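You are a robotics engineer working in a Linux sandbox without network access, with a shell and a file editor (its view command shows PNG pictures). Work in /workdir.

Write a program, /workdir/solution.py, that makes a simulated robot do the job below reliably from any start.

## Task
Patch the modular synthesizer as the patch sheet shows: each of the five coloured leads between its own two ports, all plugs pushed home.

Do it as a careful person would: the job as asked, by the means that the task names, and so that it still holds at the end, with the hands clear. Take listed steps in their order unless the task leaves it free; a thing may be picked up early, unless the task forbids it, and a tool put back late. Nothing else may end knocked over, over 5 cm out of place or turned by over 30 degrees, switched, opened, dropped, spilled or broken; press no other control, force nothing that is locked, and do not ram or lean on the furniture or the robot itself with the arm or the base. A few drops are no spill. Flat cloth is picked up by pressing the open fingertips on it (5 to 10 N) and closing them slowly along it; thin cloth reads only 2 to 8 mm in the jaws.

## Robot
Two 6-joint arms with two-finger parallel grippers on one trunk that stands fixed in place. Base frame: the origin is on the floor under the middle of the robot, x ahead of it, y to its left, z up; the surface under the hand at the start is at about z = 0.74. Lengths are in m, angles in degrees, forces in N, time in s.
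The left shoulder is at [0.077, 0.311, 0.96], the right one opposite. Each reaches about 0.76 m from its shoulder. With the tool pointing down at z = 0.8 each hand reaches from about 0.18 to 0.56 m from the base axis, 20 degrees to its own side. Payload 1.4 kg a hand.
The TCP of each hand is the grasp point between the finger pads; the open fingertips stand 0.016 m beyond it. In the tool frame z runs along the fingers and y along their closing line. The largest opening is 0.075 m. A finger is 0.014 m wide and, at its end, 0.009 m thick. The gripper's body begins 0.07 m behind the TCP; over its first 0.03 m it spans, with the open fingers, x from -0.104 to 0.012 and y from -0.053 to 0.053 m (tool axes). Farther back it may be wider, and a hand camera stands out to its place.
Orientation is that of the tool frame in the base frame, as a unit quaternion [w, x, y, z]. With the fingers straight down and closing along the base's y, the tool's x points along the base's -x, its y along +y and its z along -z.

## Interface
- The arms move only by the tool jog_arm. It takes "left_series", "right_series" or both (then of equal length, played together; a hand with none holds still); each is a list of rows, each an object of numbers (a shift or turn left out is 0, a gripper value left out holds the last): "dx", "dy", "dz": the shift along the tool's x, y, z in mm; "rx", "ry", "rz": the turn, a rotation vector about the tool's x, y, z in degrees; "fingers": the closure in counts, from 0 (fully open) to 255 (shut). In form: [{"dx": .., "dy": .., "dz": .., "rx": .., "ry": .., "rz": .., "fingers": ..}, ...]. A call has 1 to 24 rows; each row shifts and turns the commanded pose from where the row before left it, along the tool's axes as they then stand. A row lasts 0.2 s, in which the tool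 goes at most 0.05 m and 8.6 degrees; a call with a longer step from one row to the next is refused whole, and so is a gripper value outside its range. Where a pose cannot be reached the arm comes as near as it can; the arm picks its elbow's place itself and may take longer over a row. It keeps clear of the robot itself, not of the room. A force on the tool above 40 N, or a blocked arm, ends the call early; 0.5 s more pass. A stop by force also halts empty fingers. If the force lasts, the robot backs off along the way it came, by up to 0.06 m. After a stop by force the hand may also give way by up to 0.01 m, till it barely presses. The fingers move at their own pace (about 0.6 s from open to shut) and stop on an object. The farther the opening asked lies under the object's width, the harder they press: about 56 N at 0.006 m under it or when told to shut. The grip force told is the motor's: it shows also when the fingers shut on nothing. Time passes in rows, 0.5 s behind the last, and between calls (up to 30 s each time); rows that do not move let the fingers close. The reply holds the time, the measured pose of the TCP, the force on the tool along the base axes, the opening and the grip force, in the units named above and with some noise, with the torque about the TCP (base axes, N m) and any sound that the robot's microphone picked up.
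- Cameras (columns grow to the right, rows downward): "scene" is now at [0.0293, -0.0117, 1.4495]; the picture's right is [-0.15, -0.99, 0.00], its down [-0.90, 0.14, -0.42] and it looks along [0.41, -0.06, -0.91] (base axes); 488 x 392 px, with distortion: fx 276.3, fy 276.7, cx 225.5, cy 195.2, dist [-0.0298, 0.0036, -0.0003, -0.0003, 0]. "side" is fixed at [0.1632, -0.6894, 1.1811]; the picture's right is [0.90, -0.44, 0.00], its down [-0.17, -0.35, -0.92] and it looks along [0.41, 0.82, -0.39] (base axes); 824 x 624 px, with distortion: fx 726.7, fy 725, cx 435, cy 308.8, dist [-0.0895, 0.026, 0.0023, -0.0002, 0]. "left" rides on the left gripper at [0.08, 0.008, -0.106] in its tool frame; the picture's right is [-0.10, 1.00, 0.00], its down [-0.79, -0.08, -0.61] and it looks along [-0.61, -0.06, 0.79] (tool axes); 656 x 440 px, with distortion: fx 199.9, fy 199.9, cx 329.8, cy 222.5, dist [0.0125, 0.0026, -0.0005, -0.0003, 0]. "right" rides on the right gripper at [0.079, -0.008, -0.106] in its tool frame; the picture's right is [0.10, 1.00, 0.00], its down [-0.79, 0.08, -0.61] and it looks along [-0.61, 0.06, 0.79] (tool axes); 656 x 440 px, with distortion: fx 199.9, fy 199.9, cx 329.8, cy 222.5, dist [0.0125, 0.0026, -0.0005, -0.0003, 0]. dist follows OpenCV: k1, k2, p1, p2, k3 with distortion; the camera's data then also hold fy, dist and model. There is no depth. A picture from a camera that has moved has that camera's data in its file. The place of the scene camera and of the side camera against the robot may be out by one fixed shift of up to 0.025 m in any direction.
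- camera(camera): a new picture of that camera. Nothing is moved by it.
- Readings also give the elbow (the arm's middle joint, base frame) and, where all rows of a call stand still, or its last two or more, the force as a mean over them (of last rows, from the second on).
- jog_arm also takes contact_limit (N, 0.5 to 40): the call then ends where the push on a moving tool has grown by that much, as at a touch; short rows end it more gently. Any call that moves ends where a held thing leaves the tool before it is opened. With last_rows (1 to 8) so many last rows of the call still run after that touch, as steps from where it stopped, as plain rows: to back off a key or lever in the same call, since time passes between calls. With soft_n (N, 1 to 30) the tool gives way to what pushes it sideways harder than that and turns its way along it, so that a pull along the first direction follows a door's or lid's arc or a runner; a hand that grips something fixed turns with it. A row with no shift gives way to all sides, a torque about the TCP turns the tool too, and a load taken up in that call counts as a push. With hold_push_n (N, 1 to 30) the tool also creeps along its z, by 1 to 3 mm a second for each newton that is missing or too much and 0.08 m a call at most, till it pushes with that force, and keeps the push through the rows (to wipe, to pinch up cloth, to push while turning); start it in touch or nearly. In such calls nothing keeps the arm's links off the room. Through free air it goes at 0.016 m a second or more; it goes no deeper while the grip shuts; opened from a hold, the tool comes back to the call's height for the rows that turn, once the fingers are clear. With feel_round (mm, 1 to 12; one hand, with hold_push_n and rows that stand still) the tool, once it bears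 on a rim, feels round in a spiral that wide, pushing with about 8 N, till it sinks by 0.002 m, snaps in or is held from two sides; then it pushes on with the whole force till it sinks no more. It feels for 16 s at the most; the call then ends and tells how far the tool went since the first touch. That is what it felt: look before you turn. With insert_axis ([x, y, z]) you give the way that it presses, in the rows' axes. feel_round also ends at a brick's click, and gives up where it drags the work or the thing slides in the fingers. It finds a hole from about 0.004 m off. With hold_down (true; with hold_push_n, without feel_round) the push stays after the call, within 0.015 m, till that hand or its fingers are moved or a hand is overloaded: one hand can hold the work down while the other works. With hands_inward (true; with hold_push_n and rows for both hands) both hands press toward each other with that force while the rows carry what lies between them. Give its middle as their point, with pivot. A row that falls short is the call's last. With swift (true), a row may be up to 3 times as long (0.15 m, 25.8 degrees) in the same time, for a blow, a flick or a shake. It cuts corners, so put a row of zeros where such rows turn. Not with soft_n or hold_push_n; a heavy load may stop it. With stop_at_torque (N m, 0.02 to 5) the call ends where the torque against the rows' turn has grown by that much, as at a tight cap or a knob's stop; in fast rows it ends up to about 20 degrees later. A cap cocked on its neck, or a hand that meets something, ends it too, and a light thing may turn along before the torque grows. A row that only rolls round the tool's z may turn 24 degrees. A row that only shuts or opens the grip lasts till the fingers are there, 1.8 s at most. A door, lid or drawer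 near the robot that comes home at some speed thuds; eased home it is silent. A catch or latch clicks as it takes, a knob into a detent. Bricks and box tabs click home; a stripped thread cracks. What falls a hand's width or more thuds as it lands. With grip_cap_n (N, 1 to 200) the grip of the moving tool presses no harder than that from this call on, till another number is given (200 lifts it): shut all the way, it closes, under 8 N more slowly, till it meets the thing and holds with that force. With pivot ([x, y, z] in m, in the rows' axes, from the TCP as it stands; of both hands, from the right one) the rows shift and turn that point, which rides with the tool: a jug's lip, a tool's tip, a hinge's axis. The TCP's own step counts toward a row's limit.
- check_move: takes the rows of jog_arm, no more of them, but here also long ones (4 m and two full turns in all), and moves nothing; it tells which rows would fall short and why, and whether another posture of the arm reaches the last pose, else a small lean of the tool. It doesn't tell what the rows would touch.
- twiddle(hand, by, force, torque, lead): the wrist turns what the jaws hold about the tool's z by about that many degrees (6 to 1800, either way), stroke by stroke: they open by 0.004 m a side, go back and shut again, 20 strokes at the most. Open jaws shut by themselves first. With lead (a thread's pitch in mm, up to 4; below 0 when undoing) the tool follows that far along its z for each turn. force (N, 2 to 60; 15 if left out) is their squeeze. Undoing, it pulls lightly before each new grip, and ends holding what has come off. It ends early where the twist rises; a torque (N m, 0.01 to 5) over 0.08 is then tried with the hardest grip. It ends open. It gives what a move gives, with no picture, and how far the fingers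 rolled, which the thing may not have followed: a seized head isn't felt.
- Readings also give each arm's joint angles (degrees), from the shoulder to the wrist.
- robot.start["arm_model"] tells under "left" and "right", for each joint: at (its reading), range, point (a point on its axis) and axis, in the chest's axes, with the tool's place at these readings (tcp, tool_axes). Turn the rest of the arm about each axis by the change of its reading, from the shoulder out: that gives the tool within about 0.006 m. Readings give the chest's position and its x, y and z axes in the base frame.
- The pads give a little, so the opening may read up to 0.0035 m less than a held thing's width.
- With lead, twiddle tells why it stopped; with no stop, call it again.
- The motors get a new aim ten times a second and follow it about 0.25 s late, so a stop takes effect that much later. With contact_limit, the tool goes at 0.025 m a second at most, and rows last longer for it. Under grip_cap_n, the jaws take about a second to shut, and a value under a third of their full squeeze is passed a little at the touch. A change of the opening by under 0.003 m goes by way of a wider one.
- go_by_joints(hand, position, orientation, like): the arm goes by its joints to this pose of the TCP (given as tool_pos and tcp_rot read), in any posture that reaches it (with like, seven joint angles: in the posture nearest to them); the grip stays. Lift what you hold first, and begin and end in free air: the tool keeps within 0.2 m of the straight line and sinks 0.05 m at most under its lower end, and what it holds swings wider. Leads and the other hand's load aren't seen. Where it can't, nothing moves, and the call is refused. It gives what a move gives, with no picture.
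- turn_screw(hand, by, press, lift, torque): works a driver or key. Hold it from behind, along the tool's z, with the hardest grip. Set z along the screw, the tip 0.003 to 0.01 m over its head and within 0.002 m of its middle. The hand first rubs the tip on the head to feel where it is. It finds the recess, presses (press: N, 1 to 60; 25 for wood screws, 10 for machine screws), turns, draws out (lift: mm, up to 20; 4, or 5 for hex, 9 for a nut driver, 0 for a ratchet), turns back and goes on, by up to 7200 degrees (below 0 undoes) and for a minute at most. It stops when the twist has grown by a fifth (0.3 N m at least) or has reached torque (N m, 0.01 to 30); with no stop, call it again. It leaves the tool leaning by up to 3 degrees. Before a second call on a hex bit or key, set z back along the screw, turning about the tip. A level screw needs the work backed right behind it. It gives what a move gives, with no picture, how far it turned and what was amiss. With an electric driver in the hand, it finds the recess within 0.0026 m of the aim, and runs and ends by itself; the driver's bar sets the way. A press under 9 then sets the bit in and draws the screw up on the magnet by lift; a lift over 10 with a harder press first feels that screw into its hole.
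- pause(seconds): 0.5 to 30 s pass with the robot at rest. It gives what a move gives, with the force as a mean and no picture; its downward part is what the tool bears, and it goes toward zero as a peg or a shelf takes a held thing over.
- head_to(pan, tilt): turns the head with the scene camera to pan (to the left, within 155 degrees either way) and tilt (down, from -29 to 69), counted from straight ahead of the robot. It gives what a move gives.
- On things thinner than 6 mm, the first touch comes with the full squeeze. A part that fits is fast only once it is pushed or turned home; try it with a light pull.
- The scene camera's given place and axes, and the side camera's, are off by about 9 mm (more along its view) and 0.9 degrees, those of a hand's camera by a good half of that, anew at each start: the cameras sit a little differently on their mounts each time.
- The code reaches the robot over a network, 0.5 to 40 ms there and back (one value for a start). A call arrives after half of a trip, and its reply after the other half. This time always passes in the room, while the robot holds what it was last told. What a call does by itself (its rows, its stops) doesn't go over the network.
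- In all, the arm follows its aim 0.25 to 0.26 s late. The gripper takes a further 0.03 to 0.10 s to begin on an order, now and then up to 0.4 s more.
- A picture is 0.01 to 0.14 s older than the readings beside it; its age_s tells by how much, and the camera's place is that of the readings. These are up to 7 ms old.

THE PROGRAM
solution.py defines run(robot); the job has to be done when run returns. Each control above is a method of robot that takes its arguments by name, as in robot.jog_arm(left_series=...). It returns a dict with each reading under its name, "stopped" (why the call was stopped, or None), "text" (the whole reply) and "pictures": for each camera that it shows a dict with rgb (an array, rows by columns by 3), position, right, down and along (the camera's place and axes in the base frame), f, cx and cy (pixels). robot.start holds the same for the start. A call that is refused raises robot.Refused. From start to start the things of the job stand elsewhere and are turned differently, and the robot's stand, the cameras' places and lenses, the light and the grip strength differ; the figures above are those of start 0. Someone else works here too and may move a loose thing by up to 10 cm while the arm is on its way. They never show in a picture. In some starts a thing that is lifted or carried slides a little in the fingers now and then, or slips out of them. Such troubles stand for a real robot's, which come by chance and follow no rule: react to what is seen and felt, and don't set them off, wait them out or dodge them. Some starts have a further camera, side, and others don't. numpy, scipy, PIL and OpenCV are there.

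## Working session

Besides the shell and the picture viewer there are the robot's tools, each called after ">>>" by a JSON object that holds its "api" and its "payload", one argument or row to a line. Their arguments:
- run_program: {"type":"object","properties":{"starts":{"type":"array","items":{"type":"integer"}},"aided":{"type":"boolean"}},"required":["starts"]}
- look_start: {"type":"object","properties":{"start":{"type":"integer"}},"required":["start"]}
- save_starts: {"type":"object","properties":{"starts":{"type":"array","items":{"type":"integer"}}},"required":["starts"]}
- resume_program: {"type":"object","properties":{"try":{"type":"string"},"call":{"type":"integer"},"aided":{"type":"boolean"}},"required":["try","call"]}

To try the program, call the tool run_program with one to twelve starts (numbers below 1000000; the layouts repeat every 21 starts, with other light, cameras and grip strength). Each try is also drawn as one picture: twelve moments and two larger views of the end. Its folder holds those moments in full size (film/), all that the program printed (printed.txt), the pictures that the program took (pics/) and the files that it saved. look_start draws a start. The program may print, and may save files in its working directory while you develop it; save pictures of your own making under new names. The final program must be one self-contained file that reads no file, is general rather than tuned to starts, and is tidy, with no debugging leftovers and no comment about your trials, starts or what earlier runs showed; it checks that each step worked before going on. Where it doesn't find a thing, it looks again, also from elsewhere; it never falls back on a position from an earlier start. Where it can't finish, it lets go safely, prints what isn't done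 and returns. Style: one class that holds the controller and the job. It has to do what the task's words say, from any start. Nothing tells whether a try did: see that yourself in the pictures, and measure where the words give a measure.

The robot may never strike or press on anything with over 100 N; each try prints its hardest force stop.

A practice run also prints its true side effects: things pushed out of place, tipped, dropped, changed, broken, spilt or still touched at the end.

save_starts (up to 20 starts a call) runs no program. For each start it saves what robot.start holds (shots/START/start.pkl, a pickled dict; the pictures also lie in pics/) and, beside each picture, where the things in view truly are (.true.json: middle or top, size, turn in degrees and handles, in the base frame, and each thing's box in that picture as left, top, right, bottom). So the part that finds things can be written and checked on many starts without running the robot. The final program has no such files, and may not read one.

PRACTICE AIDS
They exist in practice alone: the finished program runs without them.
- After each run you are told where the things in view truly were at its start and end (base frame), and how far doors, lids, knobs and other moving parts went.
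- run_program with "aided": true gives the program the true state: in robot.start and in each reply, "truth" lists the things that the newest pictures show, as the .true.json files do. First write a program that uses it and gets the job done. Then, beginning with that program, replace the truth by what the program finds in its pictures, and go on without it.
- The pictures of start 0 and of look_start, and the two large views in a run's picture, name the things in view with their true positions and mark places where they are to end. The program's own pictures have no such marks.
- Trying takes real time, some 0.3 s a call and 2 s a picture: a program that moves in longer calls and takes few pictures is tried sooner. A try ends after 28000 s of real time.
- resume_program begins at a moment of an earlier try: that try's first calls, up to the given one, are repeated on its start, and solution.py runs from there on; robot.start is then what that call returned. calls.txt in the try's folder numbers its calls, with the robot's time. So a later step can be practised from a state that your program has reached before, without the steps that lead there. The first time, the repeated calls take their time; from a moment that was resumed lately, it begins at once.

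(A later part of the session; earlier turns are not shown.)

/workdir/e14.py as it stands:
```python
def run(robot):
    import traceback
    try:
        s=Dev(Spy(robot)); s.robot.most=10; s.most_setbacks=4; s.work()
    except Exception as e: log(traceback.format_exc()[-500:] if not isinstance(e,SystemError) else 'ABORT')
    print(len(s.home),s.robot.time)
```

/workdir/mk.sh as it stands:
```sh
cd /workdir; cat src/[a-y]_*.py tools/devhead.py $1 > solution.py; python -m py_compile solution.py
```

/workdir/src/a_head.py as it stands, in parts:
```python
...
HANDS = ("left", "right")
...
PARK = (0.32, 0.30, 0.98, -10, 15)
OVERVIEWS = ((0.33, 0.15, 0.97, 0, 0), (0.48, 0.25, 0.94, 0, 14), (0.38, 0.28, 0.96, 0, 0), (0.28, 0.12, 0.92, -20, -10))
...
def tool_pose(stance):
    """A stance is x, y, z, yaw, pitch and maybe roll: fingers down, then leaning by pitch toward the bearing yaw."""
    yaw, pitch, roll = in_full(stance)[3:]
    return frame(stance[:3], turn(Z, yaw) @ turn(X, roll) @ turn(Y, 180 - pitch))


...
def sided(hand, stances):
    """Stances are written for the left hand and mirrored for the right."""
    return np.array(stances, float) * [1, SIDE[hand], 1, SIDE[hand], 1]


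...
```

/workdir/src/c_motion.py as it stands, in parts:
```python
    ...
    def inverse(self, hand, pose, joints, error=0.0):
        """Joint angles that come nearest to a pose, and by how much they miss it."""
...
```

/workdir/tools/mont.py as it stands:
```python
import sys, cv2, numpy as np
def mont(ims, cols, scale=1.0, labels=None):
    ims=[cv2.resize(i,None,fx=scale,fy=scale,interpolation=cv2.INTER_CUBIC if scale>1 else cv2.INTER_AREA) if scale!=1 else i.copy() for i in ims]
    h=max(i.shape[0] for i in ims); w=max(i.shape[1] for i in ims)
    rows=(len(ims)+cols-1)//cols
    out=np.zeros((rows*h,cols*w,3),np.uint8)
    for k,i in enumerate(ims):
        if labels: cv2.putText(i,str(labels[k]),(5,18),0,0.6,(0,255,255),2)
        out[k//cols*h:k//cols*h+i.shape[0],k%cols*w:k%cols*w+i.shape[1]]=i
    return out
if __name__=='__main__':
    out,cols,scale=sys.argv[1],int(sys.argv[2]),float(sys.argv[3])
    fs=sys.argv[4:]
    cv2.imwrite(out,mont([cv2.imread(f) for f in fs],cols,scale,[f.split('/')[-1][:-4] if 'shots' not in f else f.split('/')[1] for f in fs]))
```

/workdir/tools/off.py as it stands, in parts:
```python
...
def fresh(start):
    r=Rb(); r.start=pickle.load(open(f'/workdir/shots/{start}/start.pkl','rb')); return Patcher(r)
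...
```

```bash
cd /workdir; sed -n 305,327p src/a_head.py; sed -n 1,12p src/b_panel.py; cat src/d_calib.py src/e_look.py src/f_plug.py
```

```text
def draw_panel():
    """The panel in grey, from above: rows run along its x, columns along its y."""
    xs, ys = (np.arange(-half, half, TEXEL) + TEXEL / 2 for half in TEXTURE_HALF)
    x, y = xs[:, None], ys[None, :]
    texture = np.full((len(xs), len(ys)), 0.7, np.float32)
    for line in DIVIDERS:
        texture[:, abs(ys - line) < 0.0005] = 0.25
        texture[np.hypot(abs(x) - 0.069, abs(y - line) - 0.006) < 0.0018] = 0.42
    texture[abs(xs - 0.026) < 0.0058] = 0.2
    for word, (left, right) in zip(MODULES, zip(DIVIDERS, DIVIDERS[1:])):
        draw_word(texture, word, (0.0262, (left + right) / 2), np.divide(WORD_SIZES[word], 1000), 0.7)
    for name, (px, py, _) in PORTS.items():
        word = name.split()[1]
        draw_word(texture, word, (px + 0.0165, py), np.divide(WORD_SIZES[word], 1000), 0.15)
        for radius, shade in ((0.0087, 0.15), (0.0068, 0.75), (0.0021, 0.1)):
            texture[np.hypot(x - px, y - py) < radius] = shade
    for px, py, _ in KNOBS:
        texture[np.hypot(x - px - 0.002, y - py) < 0.008] = 0.15
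    texture[:, abs(ys) > 0.168] = 0.28
    texture[xs < -0.074] = 0.13
    texture[xs > 0.074] = 0.5
    return blur(texture, 1.0)


class Setback(Exception):
    """A step did not work; the job goes on from how things then stand."""


class Patcher:
    def find_synth(self, view):
        """The panel's pose and the match's quality, from a wide view."""
        step = 0.0025
        template = cv2.resize(blur(self.texture, 5), None, fx=TEXEL / step, fy=TEXEL / step,
                              interpolation=cv2.INTER_AREA)

    @property
    def synth(self):
        return frame([*self.state[:2], PANEL_Z], turn(Z, np.degrees(self.state[2])))

    def hole(self, port):
        return carry(self.synth, PORTS[port])

    def off_synth(self, points):
        """How far points lie outside the synthesizer's outline."""
        return (abs(carry(np.linalg.inv(self.synth), points)[..., :2]) - SYNTH_HALF).max(axis=-1)

    def pose(self, hand):
        """Where the tool truly is, as far as the pictures have shown."""
        arm = self.arms[hand]
        return self.forward(hand, arm.joints + arm.sag + self.state[OFFSET[hand]] + self.state[PLAY[hand]])[0]

    def mount(self, hand):
        return nudge(self.arms[hand].mount, self.state[MOUNT[hand]])

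    def forget_play(self, hand, travel):
        """The farther a joint has turned, the less is known of where it lies in its play."""
        kept = np.ones(len(self.state))
        kept[PLAY[hand]] = np.exp(-abs(travel) / 0.03)
        self.state *= kept
        self.doubt *= np.outer(kept, kept)
        self.doubt[PLAY[hand], PLAY[hand]] += np.diag((1 - kept[PLAY[hand]] ** 2) * PLAY_SPREAD ** 2)

    def forget_synth(self, pose):
        self.state[SYNTH] = *pose[:2, 3], np.radians(bearing(pose[:3, 0]))
        self.doubt[SYNTH], self.doubt[:, SYNTH] = 0, 0
        self.doubt[SYNTH, SYNTH] = np.diag(SYNTH_SPREAD ** 2)

    def learn(self, misses, parts):
        """A Kalman step on misses (in standard deviations) that depend on these parts of the state."""
        before = self.state.copy()
        for _ in range(3):
            now = misses()
            slopes = np.zeros((len(now), len(before)))
            for k in np.r_[parts]:
                self.state[k] += 1e-5
                slopes[:, k] = (misses() - now) / 1e-5
                self.state[k] -= 1e-5
            gain = np.linalg.solve(slopes @ self.doubt @ slopes.T + np.eye(len(now)), slopes @ self.doubt).T
            self.state = before + gain @ (slopes @ (self.state - before) - now)
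        step = self.state - before
        surprise = step @ np.linalg.solve(self.doubt + 1e-14 * np.eye(len(step)), step)
        self.doubt = self.doubt - gain @ slopes @ self.doubt
        self.doubt = (self.doubt + self.doubt.T) / 2
        return surprise

    def learn_from_panel(self, hand, view, marks):
        def misses():
            pixels = project(view, carry(self.synth, marks.points), self.pose(hand) @ self.mount(hand))
            return ((pixels - marks.pixels) / marks.errors[:, None]).ravel()
        return self.learn(misses, (SYNTH, OFFSET[hand], PLAY[hand], MOUNT[hand]))

    def learn_from_fingertips(self, hand, view, pixels):
        self.learn(lambda: (project(view, FINGERTIPS, self.mount(hand)) - pixels).ravel() / 0.5, (MOUNT[hand],))

    def find_fingertips(self, views):
        """Where the two open fingertips show: they alone are dark in every view."""
        grey = np.max([view.grey / np.median(view.grey) for view in views], axis=0)
        cx, cy = views[0].lens[:2, 2].astype(int)
        top, left, zoom = cy - 70, cx - 100, 4
        grey = cv2.resize(grey[top:cy + 40, left:cx + 100], None, fx=zoom, fy=zoom, interpolation=cv2.INTER_CUBIC)
        dark, light = np.percentile(grey[-30 * zoom:], 15), np.median(grey[:50 * zoom])
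        _, labels = cv2.connectedComponents((grey < 0.55 * dark + 0.45 * light).astype(np.uint8))
        tips = []
        for first in (0, 100 * zoom):
            half = labels[:, first:first + 100 * zoom]
            counts = np.bincount(half[-1], minlength=2)
            rows, columns = np.nonzero(half == 1 + counts[1:].argmax())
            if not len(rows):
                return None
            apex = np.array([first + columns[rows < rows.min() + 2 * zoom].mean(), rows.min()])
            tips.append((apex + 0.5) / zoom - 0.5 + (left, top))
        return np.array(tips)

    def picture(self, camera):
        view = make_view(self.robot.camera(camera=camera)["pictures"][camera])
        view.table = self.table.get(camera)
        return view

    def place_view(self, hand, view, reach=0.012):
        """Gives a hand's view its true pose, learning from the panel where that shows well."""
        view.pose = self.pose(hand) @ self.mount(hand)
        view.marks = self.register(view, reach) if view.pose[2, 3] > PANEL_Z + 0.028 else None
        if view.marks:
            known = self.state.copy(), self.doubt.copy()
            view.surprise = self.learn_from_panel(hand, view, view.marks)
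            if view.surprise > 40:
                (self.state, self.doubt), view.marks = known, None
            view.pose = self.pose(hand) @ self.mount(hand)
        return view

    def look(self, hand):
        return self.place_view(hand, self.picture(hand))

    def watch_synth(self, hand):
        """A look that has to show the panel; if that isn't where it was, the head seeks it anew."""
        view = self.look(hand)
        if not view.marks:
            pose, quality = self.find_synth(self.picture("scene"))
            self.forget_synth(self.head_error @ pose if quality > 0.3 else self.synth)
            if not self.place_view(hand, view, 0.025).marks:
                raise Setback("the panel is not where it was")
        return view

    def prepare(self):
        """Parks the arms, finds the synthesizer and learns how arms and cameras truly stand."""
        for hand, arm in self.arms.items():
            self.go_by_joints(hand, tool_pose(sided(hand, PARK)))
            arm.stance = stance_of(arm.command)
        for pan, tilt in HEAD_VIEWS:
            self.robot.head_to(pan=pan, tilt=tilt)
            seen, quality = self.find_synth(self.picture("scene"))
            if quality > 0.3:
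                break
        else:
            raise Setback("the synthesizer is not to be seen")
        self.forget_synth(seen)
        views = {hand: [make_view(self.robot.start["pictures"][hand])] for hand in HANDS}
        for stance in SURVEY:
            self.move(fingers=OPEN, **{hand: sided(hand, stance) for hand in HANDS})
            for hand in HANDS:
                views[hand].append(self.place_view(hand, self.picture(hand), 0.025))
        if sum(bool(view.marks) for hand in HANDS for view in views[hand][1:]) < 3:
            raise Setback("the panel's ports are not to be made out")
        self.head_error = self.synth @ np.linalg.inv(seen)
        for hand in HANDS:
            self.table[hand] = self.table_colour(views[hand][1])
            tips = self.find_fingertips(views[hand])
            if tips is not None:
                self.learn_from_fingertips(hand, views[hand][0], tips)

    def seek_plugs(self, view, colour, middles, axes, lying=False):
        """The best separate matches, as (score, middle, axis), among these middles and axes."""
        gy, gx = np.gradient(blur(edge_colours(view), 0.6), axis=(0, 1))
        field = np.dstack([(gx * gx - gy * gy).sum(2), 2 * (gx * gy).sum(2)])
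        field = blur(field / ((gx * gx + gy * gy).sum(2, keepdims=True) + 0.02 ** 2), 0.6)
        dye = tint(view, colour, lying)
        middles = middles[sample(dye, project(view, middles[:, None] + np.outer([0, 0.008], axes.mean(0)))).max(1) > 0.4]
        inner = np.array([-11, -5, 3, 9, -21, -29, -36, 19, 33])[:, None] / 1000
        shares = np.array([1, 1, 1, 1, 0.5, 0.5, 0.5, -0.5, -0.5]) / 5.5

        def edges_at(pixels, normals):
            nx, ny = normals[..., 0], normals[..., 1]
            return (sample(field, pixels) * np.stack([nx * nx - ny * ny, 2 * nx * ny], -1)).sum(-1)
        found = []
        for axis in axes if len(middles) else ():
            fill = sample(dye, project(view, middles[:, None] + inner * axis)) @ shares
            likely = np.nonzero(fill > min(0.3, 0.6 * fill.max()))[0]
            if len(likely):
                scores = edges_at(*outline(view, middles[likely], axis[None])) @ OUTLINE_SHARES * (0.5 + 0.5 * fill[likely])
                top = np.argsort(-scores)[:200]
                pixels, normals = outline(view, middles[likely[top]], axis[None], BARE)
                stray = edges_at(pixels, normals).clip(0) + lying * sample(dye, pixels)
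                found += zip(scores[top] - 0.3 * stray.mean(axis=1), middles[likely[top]], [axis] * len(top))
        best = []
        while found and len(best) < 5:
            best.append(max(found, key=lambda match: match[0]))
            apart = np.cross([match[1] - best[-1][1] for match in found], unit(best[-1][1] - view.pose[:3, 3]))
            found = list(compress(found, np.linalg.norm(apart, axis=1) > 0.011))
        return best

    def trace_edges(self, view, colours, dye, plug, reach):
        """The edge nearest to each point of a plug's outline: place, direction and trust."""
        pixels, normals = outline(view, plug[:3, 3], plug[:3, 2])
        steps = np.arange(-6, 6.1, 0.5)
        lines = pixels[:, None] + steps[:, None] * normals[:, None]
        along = (normals[:, ::-1] * (1, -1) * np.where(OUTLINE[:, 2:3], 0.5, 1.5))[:, None]
        profiles = sum(sample(colours, lines + k * along) for k in (-1, 0, 1)) / 3
        slopes = np.linalg.norm(np.gradient(profiles, 0.5, axis=1), axis=2)
        dyed = np.where(OUTLINE[:, 4:], 0.15 + 0.85 * sample(dye, lines - 1.5 * normals[:, None]), 0.7)
        merits = np.sqrt(slopes) * np.exp(-0.5 * (steps / reach) ** 2) * dyed
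        merits[(slopes < np.roll(slopes, 1, 1)) | (slopes < np.roll(slopes, -1, 1)) | (abs(steps) > 5.6)] = 0
        rows, at = np.arange(len(pixels)), merits.argmax(1).clip(1, len(steps) - 2)
        a, b, c = (slopes[rows, at + k] for k in (-1, 0, 1))
        shift = steps[at] + 0.25 * (a - c) / np.minimum(a - 2 * b + c, -1e-9)
        trust = b / (b + 0.03) * dyed[rows, at] * (merits[rows, at] > 0) * sample(view.clear, pixels)
        return pixels + shift.clip(-6, 6)[:, None] * normals, normals, trust

    def fit_plug(self, views, colour, guess, spread, lying=False):
        """Fits a plug's outline in these views; gives its pose and each view's share of agreeing edges.

        The spread tells how far the guess may be off: along its own x, y and z, and about its x and y.
        """
        images = [(edge_colours(view), tint(view, colour, lying)) for view in views]
        spread, x = np.r_[spread, 1e-9], np.zeros(6 + len(views))

        def posed(x):
            return guess @ nudge(np.eye(4), x[:6] * spread)

        def gaps(x):
            plug = posed(x)
            return np.array([((outline(view, plug[:3, 3], plug[:3, 2])[0] - places) * normals).sum(1) + 0.25 * swell
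                             for view, swell, (places, normals, _) in zip(views, x[6:], edges)])
        for reach, slack in ((3, 2), (2, 1.2), (1.5, 0.8), (1, 0.6), (1, 0.6)):
            edges = [self.trace_edges(view, *image, posed(x), reach) for view, image in zip(views, images)]
            trust = np.array([edge[2] for edge in edges])
            slopes = np.stack([(gaps(x + 0.01 * d) - gaps(x)).ravel() * 100 for d in np.eye(len(x))], axis=1)
            for _ in range(3):
                now = gaps(x)
                agree = trust / (1 + (now / slack) ** 2) ** 2
                weighted = slopes.T * agree.ravel() / 0.3 ** 2
                x -= np.linalg.solve(weighted @ slopes + np.eye(len(x)), weighted @ now.ravel() + x)
        return posed(x), agree @ OUTLINE_SHARES

    def refind_plug(self, views, colour, guess, reach, spread, lying=False):
        """Like fit_plug, but first seeks in the first view, as far as reach along the guess's y and z."""
        steps = np.arange(-reach, reach, 0.0005 if reach < 0.01 else 0.001)
        middles = carry(guess, grid(steps, steps, 0.0).reshape(-1, 3)[:, ::-1])
        axes = np.array([guess[:3, :3] @ turn(X, angle) @ Z for angle in (-8, -4, 0, 4, 8)])
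        for _, middle, axis in self.seek_plugs(views[0], colour, middles, axes, lying)[:1]:
            return self.fit_plug(views, colour, plug_pose(middle, axis, guess[:3, 0]), spread, lying)
        return guess, np.zeros(len(views))

    def seek_hanging(self, view, colour, guess, lean):
        sight = heading(bearing(guess - view.pose[:3, 3]))
        sheet = grid(np.arange(-0.04, 0.04, 0.0012), np.arange(-0.07, 0.07, 0.0012), 0.0).reshape(-1, 3)
        sheet = carry(plug_pose(guess, -Z, sight), sheet[:, ::-1])
        axes = np.array([turn(sight, angle) @ -Z for angle in range(-lean, lean + 1, 6)])
        return self.seek_plugs(view, colour, np.vstack([sheet + depth * sight for depth in (-0.03, 0.03)]), axes)

    def find_hanging(self, views, colour, guess):
        """A hanging plug on which two views agree, with its share of agreeing edges."""
        eyes = np.array([view.pose[:3, 3] for view in views])
        best = (None, 0)
        for first, second in product(*[view.matches for view in views]):
            rays = np.array([first[1], second[1]]) - eyes
            ends = eyes + rays * np.linalg.lstsq(rays.T * (1, -1), eyes[1] - eyes[0], rcond=None)[0][:, None]
            if np.linalg.norm(ends[0] - ends[1]) < 0.005 and np.linalg.norm((ends[0] - guess) / (0.09, 0.09, 0.055)) < 1:
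                normals = unit(np.cross(rays, [first[2], second[2]]))
                lean = np.linalg.solve(normals[:, :2].T @ normals[:, :2] + 0.1 * np.eye(2), normals[:, :2].T @ normals[:, 2])
                start = plug_pose(ends.mean(axis=0), unit(np.r_[lean, -1]), X)
                plug, shares = self.fit_plug(views, colour, start, [0.004] * 3 + [0.1] * 2)
                if plug[2, 3] > PANEL_Z + (0.022 if self.off_synth(plug[:3, 3]) < 0.01 else -0.005):
                    best = max(best, (plug, shares.mean()), key=lambda fit: fit[1])
        return best

    def hide_fingers(self, view, hand):
        """Marks the part of a view that a hand's nearer finger covers."""
        side = np.sign(carry(np.linalg.inv(self.pose(hand)), view.pose[:3, 3])[1])
        corners = carry(self.pose(hand), [(x, side * y, z) for x, z in FINGER for y in (0.005, 0.012)])
        cv2.fillConvexPoly(view.clear, cv2.convexHull(project(view, corners).round().astype(np.int32)), 0)

    def table_colour(self, view):
        spots = sample(view.rgb, project(view, grid(np.arange(0.3, 0.45, 0.01), np.arange(-0.2, 0.2, 0.01), TABLE_Z)))
        spots = spots.reshape(-1, 3)
        shade = spots.mean(axis=1)
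        return np.median(spots[shade > 0.6 * np.percentile(shade, 80)], axis=0)
```

```bash
cd /workdir; cat src/g_fetch.py
```

```text
    def find_lying(self, view, colour):
        """The plugs of a lead that this view shows lying flat on the table."""
        eye = view.pose[:3, 3]
        spots = grid(np.arange(0.16, 0.64, 0.0015), np.arange(-0.48, 0.48, 0.0015), TABLE_Z + PLUG_RADIUS).reshape(-1, 3)
        spots = spots[np.linalg.norm(spots - eye, axis=1) < 0.44]
        over_panel = spots + (eye - spots) * (PANEL_Z - spots[:, 2:]) / (eye[2] - spots[:, 2:])
        spots = spots[(self.off_synth(spots) > 0) & (self.off_synth(over_panel) > 0)]
        axes = np.array([heading(angle) for angle in range(0, 360, 10)])
        fits = [self.fit_plug([view], colour, plug_pose(middle, axis), [0.0005, 0.002, 0.002, 0.1, 0.01], lying=True)
                for score, middle, axis in self.seek_plugs(view, colour, spots, axes, lying=True) if score > 0.2]
        return [(plug, share) for plug, (share,) in fits if share > 0.42]

    def room_for_fingers(self, view, spot, yaw):
        """How much lies in the way of fingertips that come down on either side of a spot, and where each has most room."""
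        along, across = np.arange(-0.05, 0.08, 0.001), np.arange(-0.08, 0.0801, 0.001)
        points = carry(frame(spot, turn(Z, yaw)), grid(along, across, 0.0))
        light = np.log(sample(view.rgb, project(view, points)) / view.table + 0.1).astype(np.float32)
        ground = cv2.medianBlur((128 + 50 * light).clip(0, 255).astype(np.uint8), 91) / 50 - 128 / 50
        plain = cv2.erode(np.float32(~differs(light - ground, 0.15)), np.ones((5, 5))) + 0.01
        ground = blur(light * plain[..., None], 9) / blur(plain, 9)[..., None]
        taken = differs(light - ground, 0.13)[abs(along + 0.004) < 0.011].mean(axis=0)
        costs, gaps = zip(*[min((taken[(0.0075 < side * across) & (side * across < gap + 0.0105)].sum() / 13
                                 + 10 * abs(gap - 0.013), gap) for gap in np.arange(0.008, 0.0181, 0.001))
                            for side in (1, -1)])
        return sum(costs), gaps

    def crowding(self, views, stance):
        """How much of a hand in this stance lies in the synthesizer, or where all views show something bulky."""
        points = carry(tool_pose(stance), HULL)
        pixels = [project(view, points) for view in views]
        free = np.any([sample(1 - view.bulky, at) > 0.5 for view, at in zip(views, pixels)], axis=0)
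        seen = np.any([sample(view.clear, at) > 0.5 for view, at in zip(views, pixels)], axis=0)
        outside = self.off_synth(points)
        in_synth = (outside < 0) & (points[:, 2] < PANEL_Z + (0.04 if self.standing else 0.01))
        return 0.1 * in_synth.sum() + 0.15 * (seen & ~free & (outside > 0.035)).sum()

    def ways_to_pick(self, view, plug, doubt):
        """The ways in which the hands can come down on a lying plug or on its cable."""
        for turned, behind in product((0, 180), (0, BY_CABLE)):
            spot, yaw = carry(plug, -behind * Z), bearing(turn(Z, turned) @ plug[:3, 2])
            if abs(yaw) > 100:
                continue
            cost = (doubt + self.room_for_fingers(view, spot, yaw)[0] + turned / 600 + 9 * behind
                    + 0.4 * sum(np.linalg.norm(spot - missed) < 0.015 for missed in self.missed))
            for hand in HANDS:
                stances = ([*spot - 0.004 * heading(yaw) + 0.01 * Z, yaw, pitch]
                           for pitch in ((8, 20, 32, -10, -25) if behind else (20, 32, 8, -10, -25)))
                stances = (stance for stance in stances
                           if all(self.reaches(hand, shifted(stance, (-0.005, 0, up))) for up in (-0.012, 0.095)))
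                for stance in islice(stances, 1):
                    yield SimpleNamespace(hand=hand, plug=plug, turned=turned, behind=behind, stance=stance,
                                          cost=cost + max(abs(stance[4] - 14) - 6, 0) / 70 - 0.3 * SIDE[hand] * spot[1])

    def choose_plug(self, colour):
        """Looks over the table until it finds an end of this lead that is easy to get at."""
        views, ways = [], []
        for stance in OVERVIEWS:
            self.move(fingers=OPEN, **{hand: sided(hand, stance) for hand in HANDS})
            for hand in HANDS:
                view = self.watch_synth(hand) if stance == OVERVIEWS[0] else self.look(hand)
                view.bulky = bulky_parts(view)
                views.append(view)
                for plug, share in self.find_lying(view, colour):
                    ways += self.ways_to_pick(view, plug, 2 * max(0.58 - share, 0))
            costs = [way.cost + self.crowding(views, way.stance) for way in ways]
            if ways and min(costs) < 0.3 + 0.03 * len(views):
                break
        if not ways:
            raise Setback(f"no {colour} plug is to be seen within reach")
        return ways[np.argmin(costs)]

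    def pick_up(self, colour):
        """Takes one end of a lead from the table, from above."""
        way = self.choose_plug(colour)
        hand, (yaw, pitch) = way.hand, way.stance[3:]
        self.missed.append(carry(way.plug, -way.behind * Z))
        over = (way.plug[:3, 3] - 0.01 * heading(yaw))[:2]
        self.move(**{OTHER[hand]: sided(OTHER[hand], PARK)})
        self.move(fingers=AJAR, **{hand: [[*over, 0.92, yaw, pitch], [*over, 0.85, yaw, pitch]]})
        view = self.look(hand)
        plug, (share,) = self.refind_plug([view], colour, way.plug, 0.012, [0.0007, 0.002, 0.002, 0.1, 0.01], lying=True)
        if share < 0.38:
            raise Setback(f"the {colour} plug is no longer where it lay")
        spot, yaw = carry(plug, -way.behind * Z), bearing(turn(Z, way.turned) @ plug[:3, 2])
        left, right = self.room_for_fingers(view, spot, yaw)[1]
        spot = spot - 0.004 * heading(yaw) + (left - right) / 2 * heading(yaw + 90)
        self.move(pace=0.6, fingers=round(SHUT * (1 - (left + right) / 0.075)), **{hand: [*spot + 0.03 * Z, yaw, pitch]})
        self.settle(hand)
        self.move(pace=0.06, **{hand: [*spot + 0.002 * Z, yaw, pitch]})
        if self.pose(hand)[2, 3] > plug[2, 3] + 0.019:
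            raise Setback(f"something lies under the fingers beside the {colour} plug")
        self.grasp(hand, plug)

    def lifted(self, hand, stances):
        """Stances for a hand from which a lead dangles: lower if it holds the cable, not the plug."""
        return sided(hand, stances) - self.arms[hand].held.by_cable * np.array([0, 0, BY_CABLE, 0, 0])

    def hang_up(self, hand):
        """Lifts a held plug so that the lead's other plug dangles before the robot; tells about where."""
        arm, side = self.arms[hand], SIDE[hand]
        x, y, z, yaw, pitch, _ = arm.stance
        if arm.held.slant < 0:
            route = [[x - 0.02, y, 1.0, yaw / 2, 50], *self.lifted(hand, [[0.40, y * side, 1.17, -20, 75], LIFT_LYING])]
            place = (0.372, 0.014 * side, 0.855)
        elif arm.held.slant > 85:
            route = [[x - 0.02, y, 1.0, yaw / 2, 35], *self.lifted(hand, [[0.38, y * side, 1.14, -20, 40], LIFT_REVERSED])]
            place = (0.385, 0.015 * side, 0.868)
        else:
            route = list(self.lifted(hand, LIFT_UPRIGHT[1:]))
            place = (0.368, 0.02 * side, 0.818)
        route = [[x, y, max(z, 0.9 if pitch > 45 else 0.82), yaw, pitch]] + [s for s in route[:-1] if s[2] > z] + route[-1:]
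        self.move(pace=0.6, **{hand: route})
        return np.array(place)

    def take_hanging(self, hand, colour):
        """Grasps the dangling plug from the side, so that it stands upright in the leaning hand."""
        side, place, views, last, blind = SIDE[hand], self.hang_up(OTHER[hand]), [], None, 0
        self.wait(3)
        for tries, (before, above, yaw, pitch) in enumerate(GLANCES * 4):
            self.move(fingers=WIDE, **{hand: [*place - before * heading(yaw * side) + above * Z, yaw * side, pitch]})
            views.append(self.look(hand))
            views[-1].matches = self.seek_hanging(views[-1], colour, place, 42 if tries > 2 or self.kinked else 12)
            plug, share = self.find_hanging(views[-2:], colour, place) if len(views) > 1 else (None, 0)
            again = share > 0.3 and last is not None and np.linalg.norm(plug[:3, 3] - last[:3, 3]) < 0.004
            last, blind = plug, (blind + 1) * (plug is None)
            if blind > 6:
                break
            if share > 0.42 or again:
                stance = self.way_to_catch(hand, colour, plug[:3, 3], plug[:3, 2])
                if stance is None and self.rehang(hand, colour, plug, place):
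                    views = []
                elif stance is not None and self.catch(hand, colour, plug, stance, min(0.004 + 0.0005 * tries, 0.006)):
                    return
        self.put_down(OTHER[hand])
        raise Setback(f"the dangling {colour} plug was not found at rest")

    def way_to_catch(self, hand, colour, middle, axis):
        """A stance, if there is any, in which the fingers stand round a dangling plug at the right slant."""
        slant = self.slant_for(hand, colour)
        for yaw in SIDE[hand] * np.array([-52, -66, -40, -85]):
            ahead, aside, up = axis @ turn(Z, yaw)
            lean, roll = np.degrees([np.arcsin(ahead), np.arctan2(aside, -up)])
            pitch = min(slant + (lean if abs(lean) > 10 else 0.6 * lean), 70)
            stance = self.around(middle, yaw, pitch, roll if abs(roll) > 8 else 0)
            if -17 < lean < pitch - 55 and all(self.reaches(hand, shifted(stance, -back * heading(yaw))) for back in (0, 0.05)):
                return stance
        return None

    def rehang(self, hand, colour, plug, place):
        """Shifts and turns the other hand so that an awkwardly dangling plug comes within this hand's means."""
        holder = OTHER[hand]
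        before = self.arms[holder].stance
        for angle in SIDE[holder] * np.array([0, 25, -25, 45]):
            middle = np.r_[place[:2], max(place[2], plug[2, 3])]
            stance = [*middle + turn(Z, angle) @ (before[:3] - plug[:3, 3]), before[3] + angle, max(before[4], 27)]
            if self.reaches(holder, stance) and self.way_to_catch(hand, colour, middle, turn(Z, angle) @ plug[:3, 2]) is not None:
                self.move(pace=0.15, **{holder: stance})
                self.wait(4)
                return True
        return False

    def catch(self, hand, colour, plug, stance, within):
        """Closes in on a dangling plug and grasps it if it hangs still."""
        ahead = heading(stance[3])
        back = shifted(stance, -0.055 * ahead)
        self.move(pace=0.7, **{hand: [back, stance]})
        near, (share,) = self.refind_plug([self.look(hand)], colour, plug_pose(plug[:3, 3], plug[:3, 2], ahead),
                                          0.008, [0.0015, 0.002, 0.002, 0.03, 0.01])
        if share < 0.3 or np.linalg.norm(near[:3, 3] - plug[:3, 3]) > within:
            self.move(**{hand: back})
            return False
        self.arms[hand].stance = self.around(near[:3, 3], *stance[3:])
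        self.settle(hand)
        self.grasp(hand, near)
        return True

    def around(self, middle, *angles):
        """The stance in which the fingers stand round a plug that has this middle."""
        return in_full([*middle - carry(tool_pose([0, 0, 0, *angles]), GRIP), *angles])

    def slant_for(self, hand, colour):
        """The lean at which a hand is to hold its plug; a far port needs more of it."""
        hole = self.hole(PATCH[colour][HANDS.index(hand)])
        for slant in range(SLANT, SLANT + 10, 2):
            if self.reaches(hand, self.around(hole + 0.01 * Z, PANEL_YAW * SIDE[hand], slant - 2)):
                break
        return slant

    def spread(self):
        """Brings both hands down side by side, keeping the cable taut and so out of the fingers."""
        lower, upper = sorted(HANDS, key=lambda hand: self.arms[hand].stance[2])
        if self.arms[upper].stance[2] > 1.0:
            self.move(pace=0.6, **{upper: sided(upper, SPREAD_HOLDER), lower: sided(lower, SPREAD_TAKER)})
        self.move(pace=0.6, **{hand: sided(hand, INSPECT) for hand in HANDS})
        self.kinked = True

    def let_dangle(self, hand):
        """Gives up a grip that won't do for plugging in, while the other hand keeps the lead."""
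        if self.arms[hand].held.slant < 0:
            self.move(pace=0.6, **{hand: self.lifted(hand, HAND_DOWN), OTHER[hand]: sided(OTHER[hand], LIFT_UPRIGHT)})
            self.release(hand, WIDE)
            self.move(**{hand: sided(hand, STAND_BACK)})
            self.wait(11)
        else:
            self.spread()
            self.release(hand, WIDE)
            self.draw_back(hand)

    def put_down(self, hand):
        """Lays a dangling lead on the table, drawing it sideways so that it doesn't kink."""
        if not self.arms[OTHER[hand]].held:
            self.move(**{OTHER[hand]: sided(OTHER[hand], PARK)})
        self.move(pace=0.5, **{hand: sided(hand, PUT_DOWN)})
        self.release(hand)
        self.move(**{hand: shifted(self.arms[hand].stance, (-0.02, 0, 0.12))})

    def inspect(self, colour):
        """Measures how both plugs sit in the fingers, each seen from its own hand and from the other."""
        self.spread()
        views = {hand: self.watch_synth(hand) for hand in HANDS}
        for hand in HANDS:
            own, other = views[hand], views[OTHER[hand]]
            own.pose, own.clear[:] = self.pose(hand) @ self.mount(hand), 1
            self.hide_fingers(other, hand)
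            self.measure_held(hand, colour, [own, other], 0.1)

    def measure_held(self, hand, colour, views, tilt):
        """Fits a held plug near its last place in the fingers, or farther off if that fits clearly better."""
        arm = self.arms[hand]
        guess = self.pose(hand) @ arm.held.pose
        plug, shares = self.fit_plug(views, colour, guess, [0.001, 0.001, 0.001, 0.02, 0.2 * tilt])
        slid, better = self.refind_plug(views, colour, guess, 0.009, [0.03 * tilt + 0.0005, 0.002, 0.002, 0.05, tilt])
        if better.mean() > max(shares.mean() + 0.04, 0.28) and better.min() > 0.25:
            plug, shares = slid, better
        if shares[0] > 0.2:
            arm.held = held_as(np.linalg.inv(self.pose(hand)) @ plug)
```

```bash
cd /workdir; cat src/h_insert.py src/i_job.py src/z_run.py
```

```text
    def pin_tip(self, hand):
        return carry(self.pose(hand), self.arms[hand].held.tip)

    def upright(self, hand, point, yaw):
        """The stance in which the held plug stands upright with its tip at this point."""
        held = self.arms[hand].held
        return in_full([*point - carry(tool_pose([0, 0, 0, yaw, held.slant]), held.tip), yaw, held.slant])

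    def bear(self, hand, points, yaw, forces):
        """Leads the pin's tip through these points, bending the soft arm so that it exerts these forces."""
        arm = self.arms[hand]
        last, path = arm.joints, []
        for point, force in zip(*np.broadcast_arrays(np.atleast_2d(points), forces)):
            arm.stance = self.upright(hand, point, yaw)
            joints = self.motor_angles(hand, tool_pose(arm.stance))
            pose, slopes = self.forward(hand, joints)
            torques = slopes.T @ np.r_[force, np.cross(pose[:3, :3] @ arm.held.tip, force)]
            lead = 0.9 * FRICTION_LAG * np.tanh((joints - last) / 0.001)
            path.append(self.forward(hand, joints + lead + torques / JOINT_STIFFNESS)[0])
            last = joints
        return self.play({hand: path})

    def press(self, hand, yaw, *forces):
        """Bears down on the pin where it is with these forces in turn; tells whether the arm kept the last."""
        return self.bear(hand, self.pin_tip(hand), yaw, np.outer(forces, -Z))

    def set_down(self, hand, point, yaw):
        """Lifts the pin over to a point of the panel and lets it down lightly; tells where it landed."""
        self.bear(hand, [self.pin_tip(hand) + 0.003 * Z, point + 0.007 * Z, point + 0.005 * Z], yaw, np.zeros(3))
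        self.settle(hand, 0.0008)
        self.bear(hand, point + np.outer([0.003, 0.001, 0.001, 0.001], Z), yaw, np.outer([0, 0, 1.5, 2.5], -Z))
        return self.pin_tip(hand)

    def sinks_in(self, hand, yaw):
        """Whether a pin that rests on the panel goes in under a light push."""
        for forces in ((8,), (10, 12)):
            kept = self.press(hand, yaw, *forces)
            depth = PANEL_Z - self.pin_tip(hand)[2] - kept * forces[-1] * FLEX
            if not 0.0004 < depth < 0.0032:
                break
        return depth >= 0.0032

    def find_hole(self, hand, hole, yaw):
        """Tries the pin wherever the hole is then likeliest to be, until it can be pushed in."""
        steps = np.arange(-0.009, 0.0091, 0.0005)
        spots, drift = grid(steps, steps, 0.0), -LANDS_SHORT * heading(yaw)
        odds = (1 + ((spots / (0.003, 0.0018, 1)) ** 2).sum(axis=2)) ** -2
        spots = carry(frame(hole + drift, turn(Z, yaw)), spots)
        for _ in range(12):
            aim = spots.reshape(-1, 3)[blur(odds, 2.5).argmax()]
            landed = self.set_down(hand, aim - drift, yaw)
            if self.sinks_in(hand, yaw):
                return True
            drift += (0.5, 0.5, 0) * (landed - aim)
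            odds *= 1 - 0.9 * np.exp(-(np.linalg.norm((spots - landed)[..., :2], axis=2) / 0.0018) ** 4)
        self.press(hand, yaw, 0)
        return False

    def push_home(self, hand, yaw):
        """Presses harder and harder until the plug snaps in, then eases off."""
        for forces in ((11, 13, 15, 17, 18), (20, 22)):
            if "snap" in self.sounds or not self.press(hand, yaw, *forces):
                break
        self.press(hand, yaw, 4)
        self.press(hand, yaw, 0)
        return "snap" in self.sounds

    def pull_out(self, hand, port):
        """Draws a held plug straight up out of its port."""
        yaw = PANEL_YAW * SIDE[hand]
        for force in (3, 7, 11, 14, 17, 20, 23):
            self.press(hand, yaw, -force)
            if self.pin_tip(hand)[2] > PANEL_Z:
                self.standing.pop(port, None)
                self.home.discard(port)
                return self.move(pace=0.5, **{hand: self.upright(hand, self.hole(port) + 0.07 * Z, yaw)})
        self.press(hand, yaw, 0)
        self.release(hand)
        raise Setback(f"the plug in {port} is stuck")

    def grasp_standing(self, hand, colour, port):
        """Shuts fingers that stand about a plug in its port."""
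        yaw, middle = PANEL_YAW * SIDE[hand], np.r_[self.hole(port)[:2], self.standing[port]]
        self.move(pace=0.5, **{hand: self.around(middle, yaw, self.slant_for(hand, colour))})
        self.settle(hand, 0.001)
        self.grasp(hand, plug_pose(middle, -Z, heading(yaw)))

    def take_standing(self, hand, colour, port):
        """Goes to a plug that stands in its port and takes hold of it."""
        yaw, middle = PANEL_YAW * SIDE[hand], np.r_[self.hole(port)[:2], self.standing[port]]
        near = self.around(middle - 0.035 * heading(yaw), yaw, self.slant_for(hand, colour))
        self.make_way(OTHER[hand], port)
        self.move(fingers=AJAR, **{hand: shifted(near, (-0.03, 0, 0.07))})
        self.watch_synth(hand)
        self.move(pace=0.6, **{hand: shifted(near, 0.005 * Z)})
        try:
            self.grasp_standing(hand, colour, port)
        except Setback:
            del self.standing[port]
            self.home.discard(port)
            raise

    def beside(self, hand, port):
        """Where a hand keeps its end of the lead while the other hand works at a port."""
        return self.upright(hand, self.hole(port) + (-0.02, 0.2 * SIDE[hand], 0.07), -50 * SIDE[hand])

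    def make_way(self, hand, port):
        if self.arms[hand].held:
            self.move(pace=0.6, **{hand: self.beside(hand, port)})

    def plug_in(self, hand, colour, port):
        """Brings a held plug over its port, looking on the way down, and feels it into the hole."""
        yaw, other = PANEL_YAW * SIDE[hand], OTHER[hand]
        for height in (0.07, 0.03, 0.03, 0.03):
            hole = self.hole(port)
            route = {hand: self.upright(hand, hole + height * Z, yaw)}
            if self.arms[other].held:
                route[other] = self.beside(other, port)
            self.move(pace=0.6, **route)
            self.measure_held(hand, colour, [self.watch_synth(hand)], 0.01)
            if not self.arms[hand].held.fits or np.linalg.norm(self.hole(port) - hole) > 0.01:
                raise Setback(f"the {colour} plug or the panel has shifted")
            self.sounds.clear()
            if height < 0.05 and self.find_hole(hand, self.hole(port), yaw):
                return self.seat(hand, colour, port)
        self.arms[hand].held.fits = False
        raise Setback(f"the {colour} plug did not find {port}")

    def seat(self, hand, colour, port):
        """Pushes a plug home; one that sticks is let right itself in its port and is taken anew."""
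        for attempt in range(3):
            self.standing[port] = self.pin_tip(hand)[2] + PIN_TIP
            if attempt:
                self.release(hand, LOOSE)
                self.grasp_standing(hand, colour, port)
            if self.push_home(hand, PANEL_YAW * SIDE[hand]):
                self.standing[port] = PANEL_Z + RIM
                self.home.add(port)
                self.release(hand)
                return self.draw_back(hand)
            miss = self.pin_tip(hand) - self.hole(port)
            if miss[2] > -0.0035 or np.linalg.norm(miss[:2]) > 0.01:
                del self.standing[port]
                raise Setback(f"the {colour} plug came out of {port}")
        self.pull_out(hand, port)
        self.arms[hand].held.fits = False
        raise Setback(f"the {colour} plug did not go home in {port}")

    def draw_back(self, hand):
        """Takes the open fingers away from a standing plug, level at first."""
        stance = self.arms[hand].stance
        self.move(pace=0.6, **{hand: [shifted(stance, up * Z - back * heading(stance[3]))
                                      for back, up in ((0.05, 0.005), (0.12, 0.04))]})

    def advance(self, colour):
        """Does the next thing that a lead needs, as things stand."""
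        ports, holders = dict(zip(HANDS, PATCH[colour])), self.holders()
        plugged = [hand for hand in HANDS if ports[hand] in self.standing]
        loose = [hand for hand in plugged if ports[hand] not in self.home]
        poor = [hand for hand in holders if not self.arms[hand].held.fits]
        if loose:
            if loose[0] not in holders:
                self.take_standing(loose[0], colour, ports[loose[0]])
            self.sounds.clear()
            self.seat(loose[0], colour, ports[loose[0]])
        elif plugged and (poor or not holders):
            self.take_standing(plugged[0], colour, ports[plugged[0]])
            self.pull_out(plugged[0], ports[plugged[0]])
        elif not holders:
            self.pick_up(colour)
        elif len(holders) + len(plugged) == 1:
            self.take_hanging(OTHER[holders[0]], colour)
        elif poor:
            self.let_dangle(min(poor, key=lambda hand: self.arms[hand].held.slant))
        else:
            if not plugged:
                self.inspect(colour)
            if all(self.arms[hand].held.fits for hand in holders):
                self.plug_in(holders[0], colour, ports[holders[0]])

    def stand_clear(self, colour):
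        """After a setback, takes the hands off the table and the panel."""
        for (hand, arm), port in zip(self.arms.items(), PATCH[colour]):
            arm.stance = stance_of(self.pose(hand))
            if not arm.held:
                self.release(hand)
                if arm.stance[4] > 45:
                    self.draw_back(hand)
            elif port in self.standing:
                continue
            self.move(pace=0.5, **{hand: [*arm.stance[:2], max(arm.stance[2], 0.89), *arm.stance[3:]]})
            self.go_by_joints(hand, arm.command)

    def let_go(self, colour):
        """Frees both hands of a lead that is given up."""
        plugged = any(port in self.standing for port in PATCH[colour])
        for hand in self.holders():
            if plugged or len(self.holders()) > 1:
                self.release(hand)
                self.draw_back(hand)
            else:
                self.hang_up(hand)
                self.put_down(hand)

    def attempt(self, step, *details):
        """Runs a step and tells whether it worked."""
        try:
            step(*details)
            return True
        except (Setback, self.robot.Refused) as setback:
            print(f"Setback: {setback}.")
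            return False

    def is_patched(self, colour):
        return self.home.issuperset(PATCH[colour])

    def patch(self, colour):
        self.missed, self.kinked = [], False
        for _ in range(25):
            if self.is_patched(colour):
                return
            if not self.attempt(self.advance, colour):
                self.attempt(self.stand_clear, colour)
        if not self.attempt(self.let_go, colour):
            for hand in self.holders():
                self.attempt(self.release, hand)

    def check_plugs(self):
        """Looks along the panel from several places and strikes off plugs that are missing or stand high."""
        views = []
        for stance in CHECKS:
            self.move(fingers=OPEN, **{hand: sided(hand, stance) for hand in HANDS})
            views += [self.look(hand) for hand in HANDS]
        views = [view for view in views if view.marks]
        for colour, port in [(colour, port) for colour in PATCH for port in PATCH[colour] if port in self.home and len(views) > 2]:
            middle = self.hole(port) + RIM * Z
            fits = [self.fit_plug([view], colour, plug_pose(middle, -Z, unit(middle - view.pose[:3, 3])),
                                  [0.0003, 0.0005, 0.003, 0.02, 0.02]) for view in views]
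            heights = [plug[2, 3] for plug, (share,) in fits if share > 0.25]
            if not heights:
                self.home.remove(port)
                del self.standing[port]
            elif len(heights) > 1 and min(heights) > middle[2] + 0.003:
                self.home.remove(port)
                self.standing[port] = np.median(heights)

    def park(self):
        self.move(fingers=OPEN, **{hand: sided(hand, PARK) for hand in HANDS})

    def work(self):
        if any(self.attempt(self.prepare) for _ in range(3)):
            for _ in range(2):
                for colour in PATCH:
                    self.patch(colour)
                self.attempt(self.check_plugs)
                if all(map(self.is_patched, PATCH)):
                    break
        self.attempt(self.park)
        undone = [colour for colour in PATCH if not self.is_patched(colour)]
        print(f"Not patched: {', '.join(undone)}." if undone else "All five leads are patched.")


def run(robot):
    Patcher(robot).work()
```

```bash
cd /workdir; cat tools/off.py | head -70; sed -i 's/most_setbacks=4/most_setbacks=10/' e14.py; cat e14.py; cat lg.sh lw.sh
```

```text
import sys,glob,pickle,json,time,numpy as np,cv2
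sys.path.insert(0,'/workdir/tools')
from mont import mont
np.set_printoptions(precision=4,suppress=True,linewidth=200)
exec(''.join(open(f).read() for f in sorted(glob.glob('/workdir/src/[a-y]_*.py'))))
TEX=draw_panel()
def loadv(name):
    P=pickle.load(open(name+'.pkl','rb')); P['rgb']=cv2.imread(name+'.png')[...,::-1].copy(); v=make_view(P); v.P=P; return v
def bare():
    s=Patcher.__new__(Patcher); s.texture=TEX; return s
def show(rgb,g=0.7): return np.ascontiguousarray((255*rgb.clip(0,1)**g).astype(np.uint8)[...,::-1])
def fmt(t): return f"{(t[:3]*1000).round(1)} {np.degrees(t[3:]).round(2)}"
class Rb: pass
def fresh(start):
    r=Rb(); r.start=pickle.load(open(f'/workdir/shots/{start}/start.pkl','rb')); return Patcher(r)
def runviews(d,*pats):
    """views of a run (lazily) with poses from the stored controller state"""
    for f in sorted(glob.glob(d+'/[0-9]*.pkl')):
        if pats and not any(p in f.split('/')[-1] for p in pats): continue
        v=loadv(f[:-4]); v.name=f.split('/')[-1][:-4]; v.cam=v.name.split('_')[1]; s=bare(); s.__dict__.update(v.P['ctl']); [a.__dict__.setdefault('sag',0) for a in s.arms.values()]; v.s=s; v.run=d.split('start')[-1]
        if v.cam in HANDS: v.pose=s.pose(v.cam)@s.mount(v.cam); v.marks=None; v.table=s.table.get(v.cam)
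        yield v
def truth(v,col):
    st=v.P['synth_true']; M=v.s.synth@np.linalg.inv(st) if st is not None else np.eye(4)
    return [(carry(M,t['centre']),M[:3,:3]@heading(t['yaw']+90),t['tilt']) for t in v.P['truth'] or [] if t['name']==col+' plug']
def crop(v,plug,agree=None,edges=None,r=36,z=4):
    px,n=outline(v,plug[:3,3],plug[:3,2]); c=np.round(project(v,plug[:3,3])).astype(int)
    im=cv2.copyMakeBorder(show(v.rgb),200,200,200,200,0)[c[1]+200-r-12:c[1]+200+r+12,c[0]+200-r:c[0]+200+r]
    if im.shape[:2]!=(2*r+24,2*r): return np.zeros(((2*r+24)*z,2*r*z,3),np.uint8)
    im=cv2.resize(im,None,fx=z,fy=z,interpolation=cv2.INTER_CUBIC)
    for k,p in enumerate(px):
        q=((p-c+(r,r+12)+.5)*z-.5).round().astype(int); cv2.circle(im,tuple(map(int,q)),1,(0,255,0) if agree is None or agree[k]>.25 else (255,0,255),-1)
    return im[::-1,::-1].copy()
def run(robot):
    import traceback
    try:
        s=Dev(Spy(robot)); s.robot.most=10; s.most_setbacks=10; s.work()
    except Exception as e: log(traceback.format_exc()[-500:] if not isinstance(e,SystemError) else 'ABORT')
    print(len(s.home),s.robot.time)
for d in /workdir/runs/$1*; do echo "# $(basename $d)"; grep -v "${2:-look\|settle\|press\|==}" $d/log.txt | sed 's/, array([^)]*)//g; s/ t [0-9.]*//; s/out of reach, approached as far as the arm can://; s/np.float64//g; s/\[ /[/g' | cut -c1-${4:-120} | tr '\n' '|' | tr -s ' ' | cut -c1-${3:-1800}; echo; tail -1 $d/printed.txt | cut -c1-200; done
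# sh lw.sh RUN_startN fromPattern [maxchars] [grep-out]
sed -n "/$2/,\$p" /workdir/runs/$1/log.txt | grep -v "${4:-look\|settle\|press}" | sed 's/np.float64//g; s/\[ */[/g; s/== advance [a-z]* /==/; s/\.\([] ]\)/\1/g; s/_left_/L/; s/_right_/R/; s/ tilt / t/g;s/ moved / m/; s/ err / /' | cut -c1-110 | tr '\n' '|' | tr -s ' ' | cut -c1-${3:-2500}; echo
```

```bash
cd /workdir; cat > v/t1.py <<'E'
exec(open('/workdir/tools/off.py').read())
s=fresh(0)
for h in HANDS:
    a=s.arms[h]
    a.joints=s.inverse(h,tool_pose(sided(h,PARK)),a.joints)[0]
    for st in OVERVIEWS:
        j,m=s.inverse(h,tool_pose(sided(h,st)),a.joints); print(h,st,round(m*1000,2),np.degrees(j).round(0)); a.joints=j
E
timeout 200 python v/t1.py; sh mk.sh e14.py
```

```text
left (0.33, 0.15, 0.97, 0, 0) 0.0 [26. 17. 88. 76. 90. 26.]
left (0.48, 0.25, 0.94, 0, 14) 0.01 [ 7. 31. 74. 62. 92.  7.]
left (0.38, 0.28, 0.96, 0, 0) 0.0 [ 3. 21. 85. 75. 90.  3.]
left (0.28, 0.12, 0.92, -20, -10) 0.0 [35. 22. 94. 73. 87. 15.]
right (0.33, 0.15, 0.97, 0, 0) 0.0 [26. 17. 88. 76. 90. 26.]
right (0.48, 0.25, 0.94, 0, 14) 0.01 [ 7. 31. 74. 62. 92.  7.]
right (0.38, 0.28, 0.96, 0, 0) 0.0 [ 3. 21. 85. 75. 90.  3.]
right (0.28, 0.12, 0.92, -20, -10) 0.0 [35. 22. 94. 73. 87. 15.]
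```

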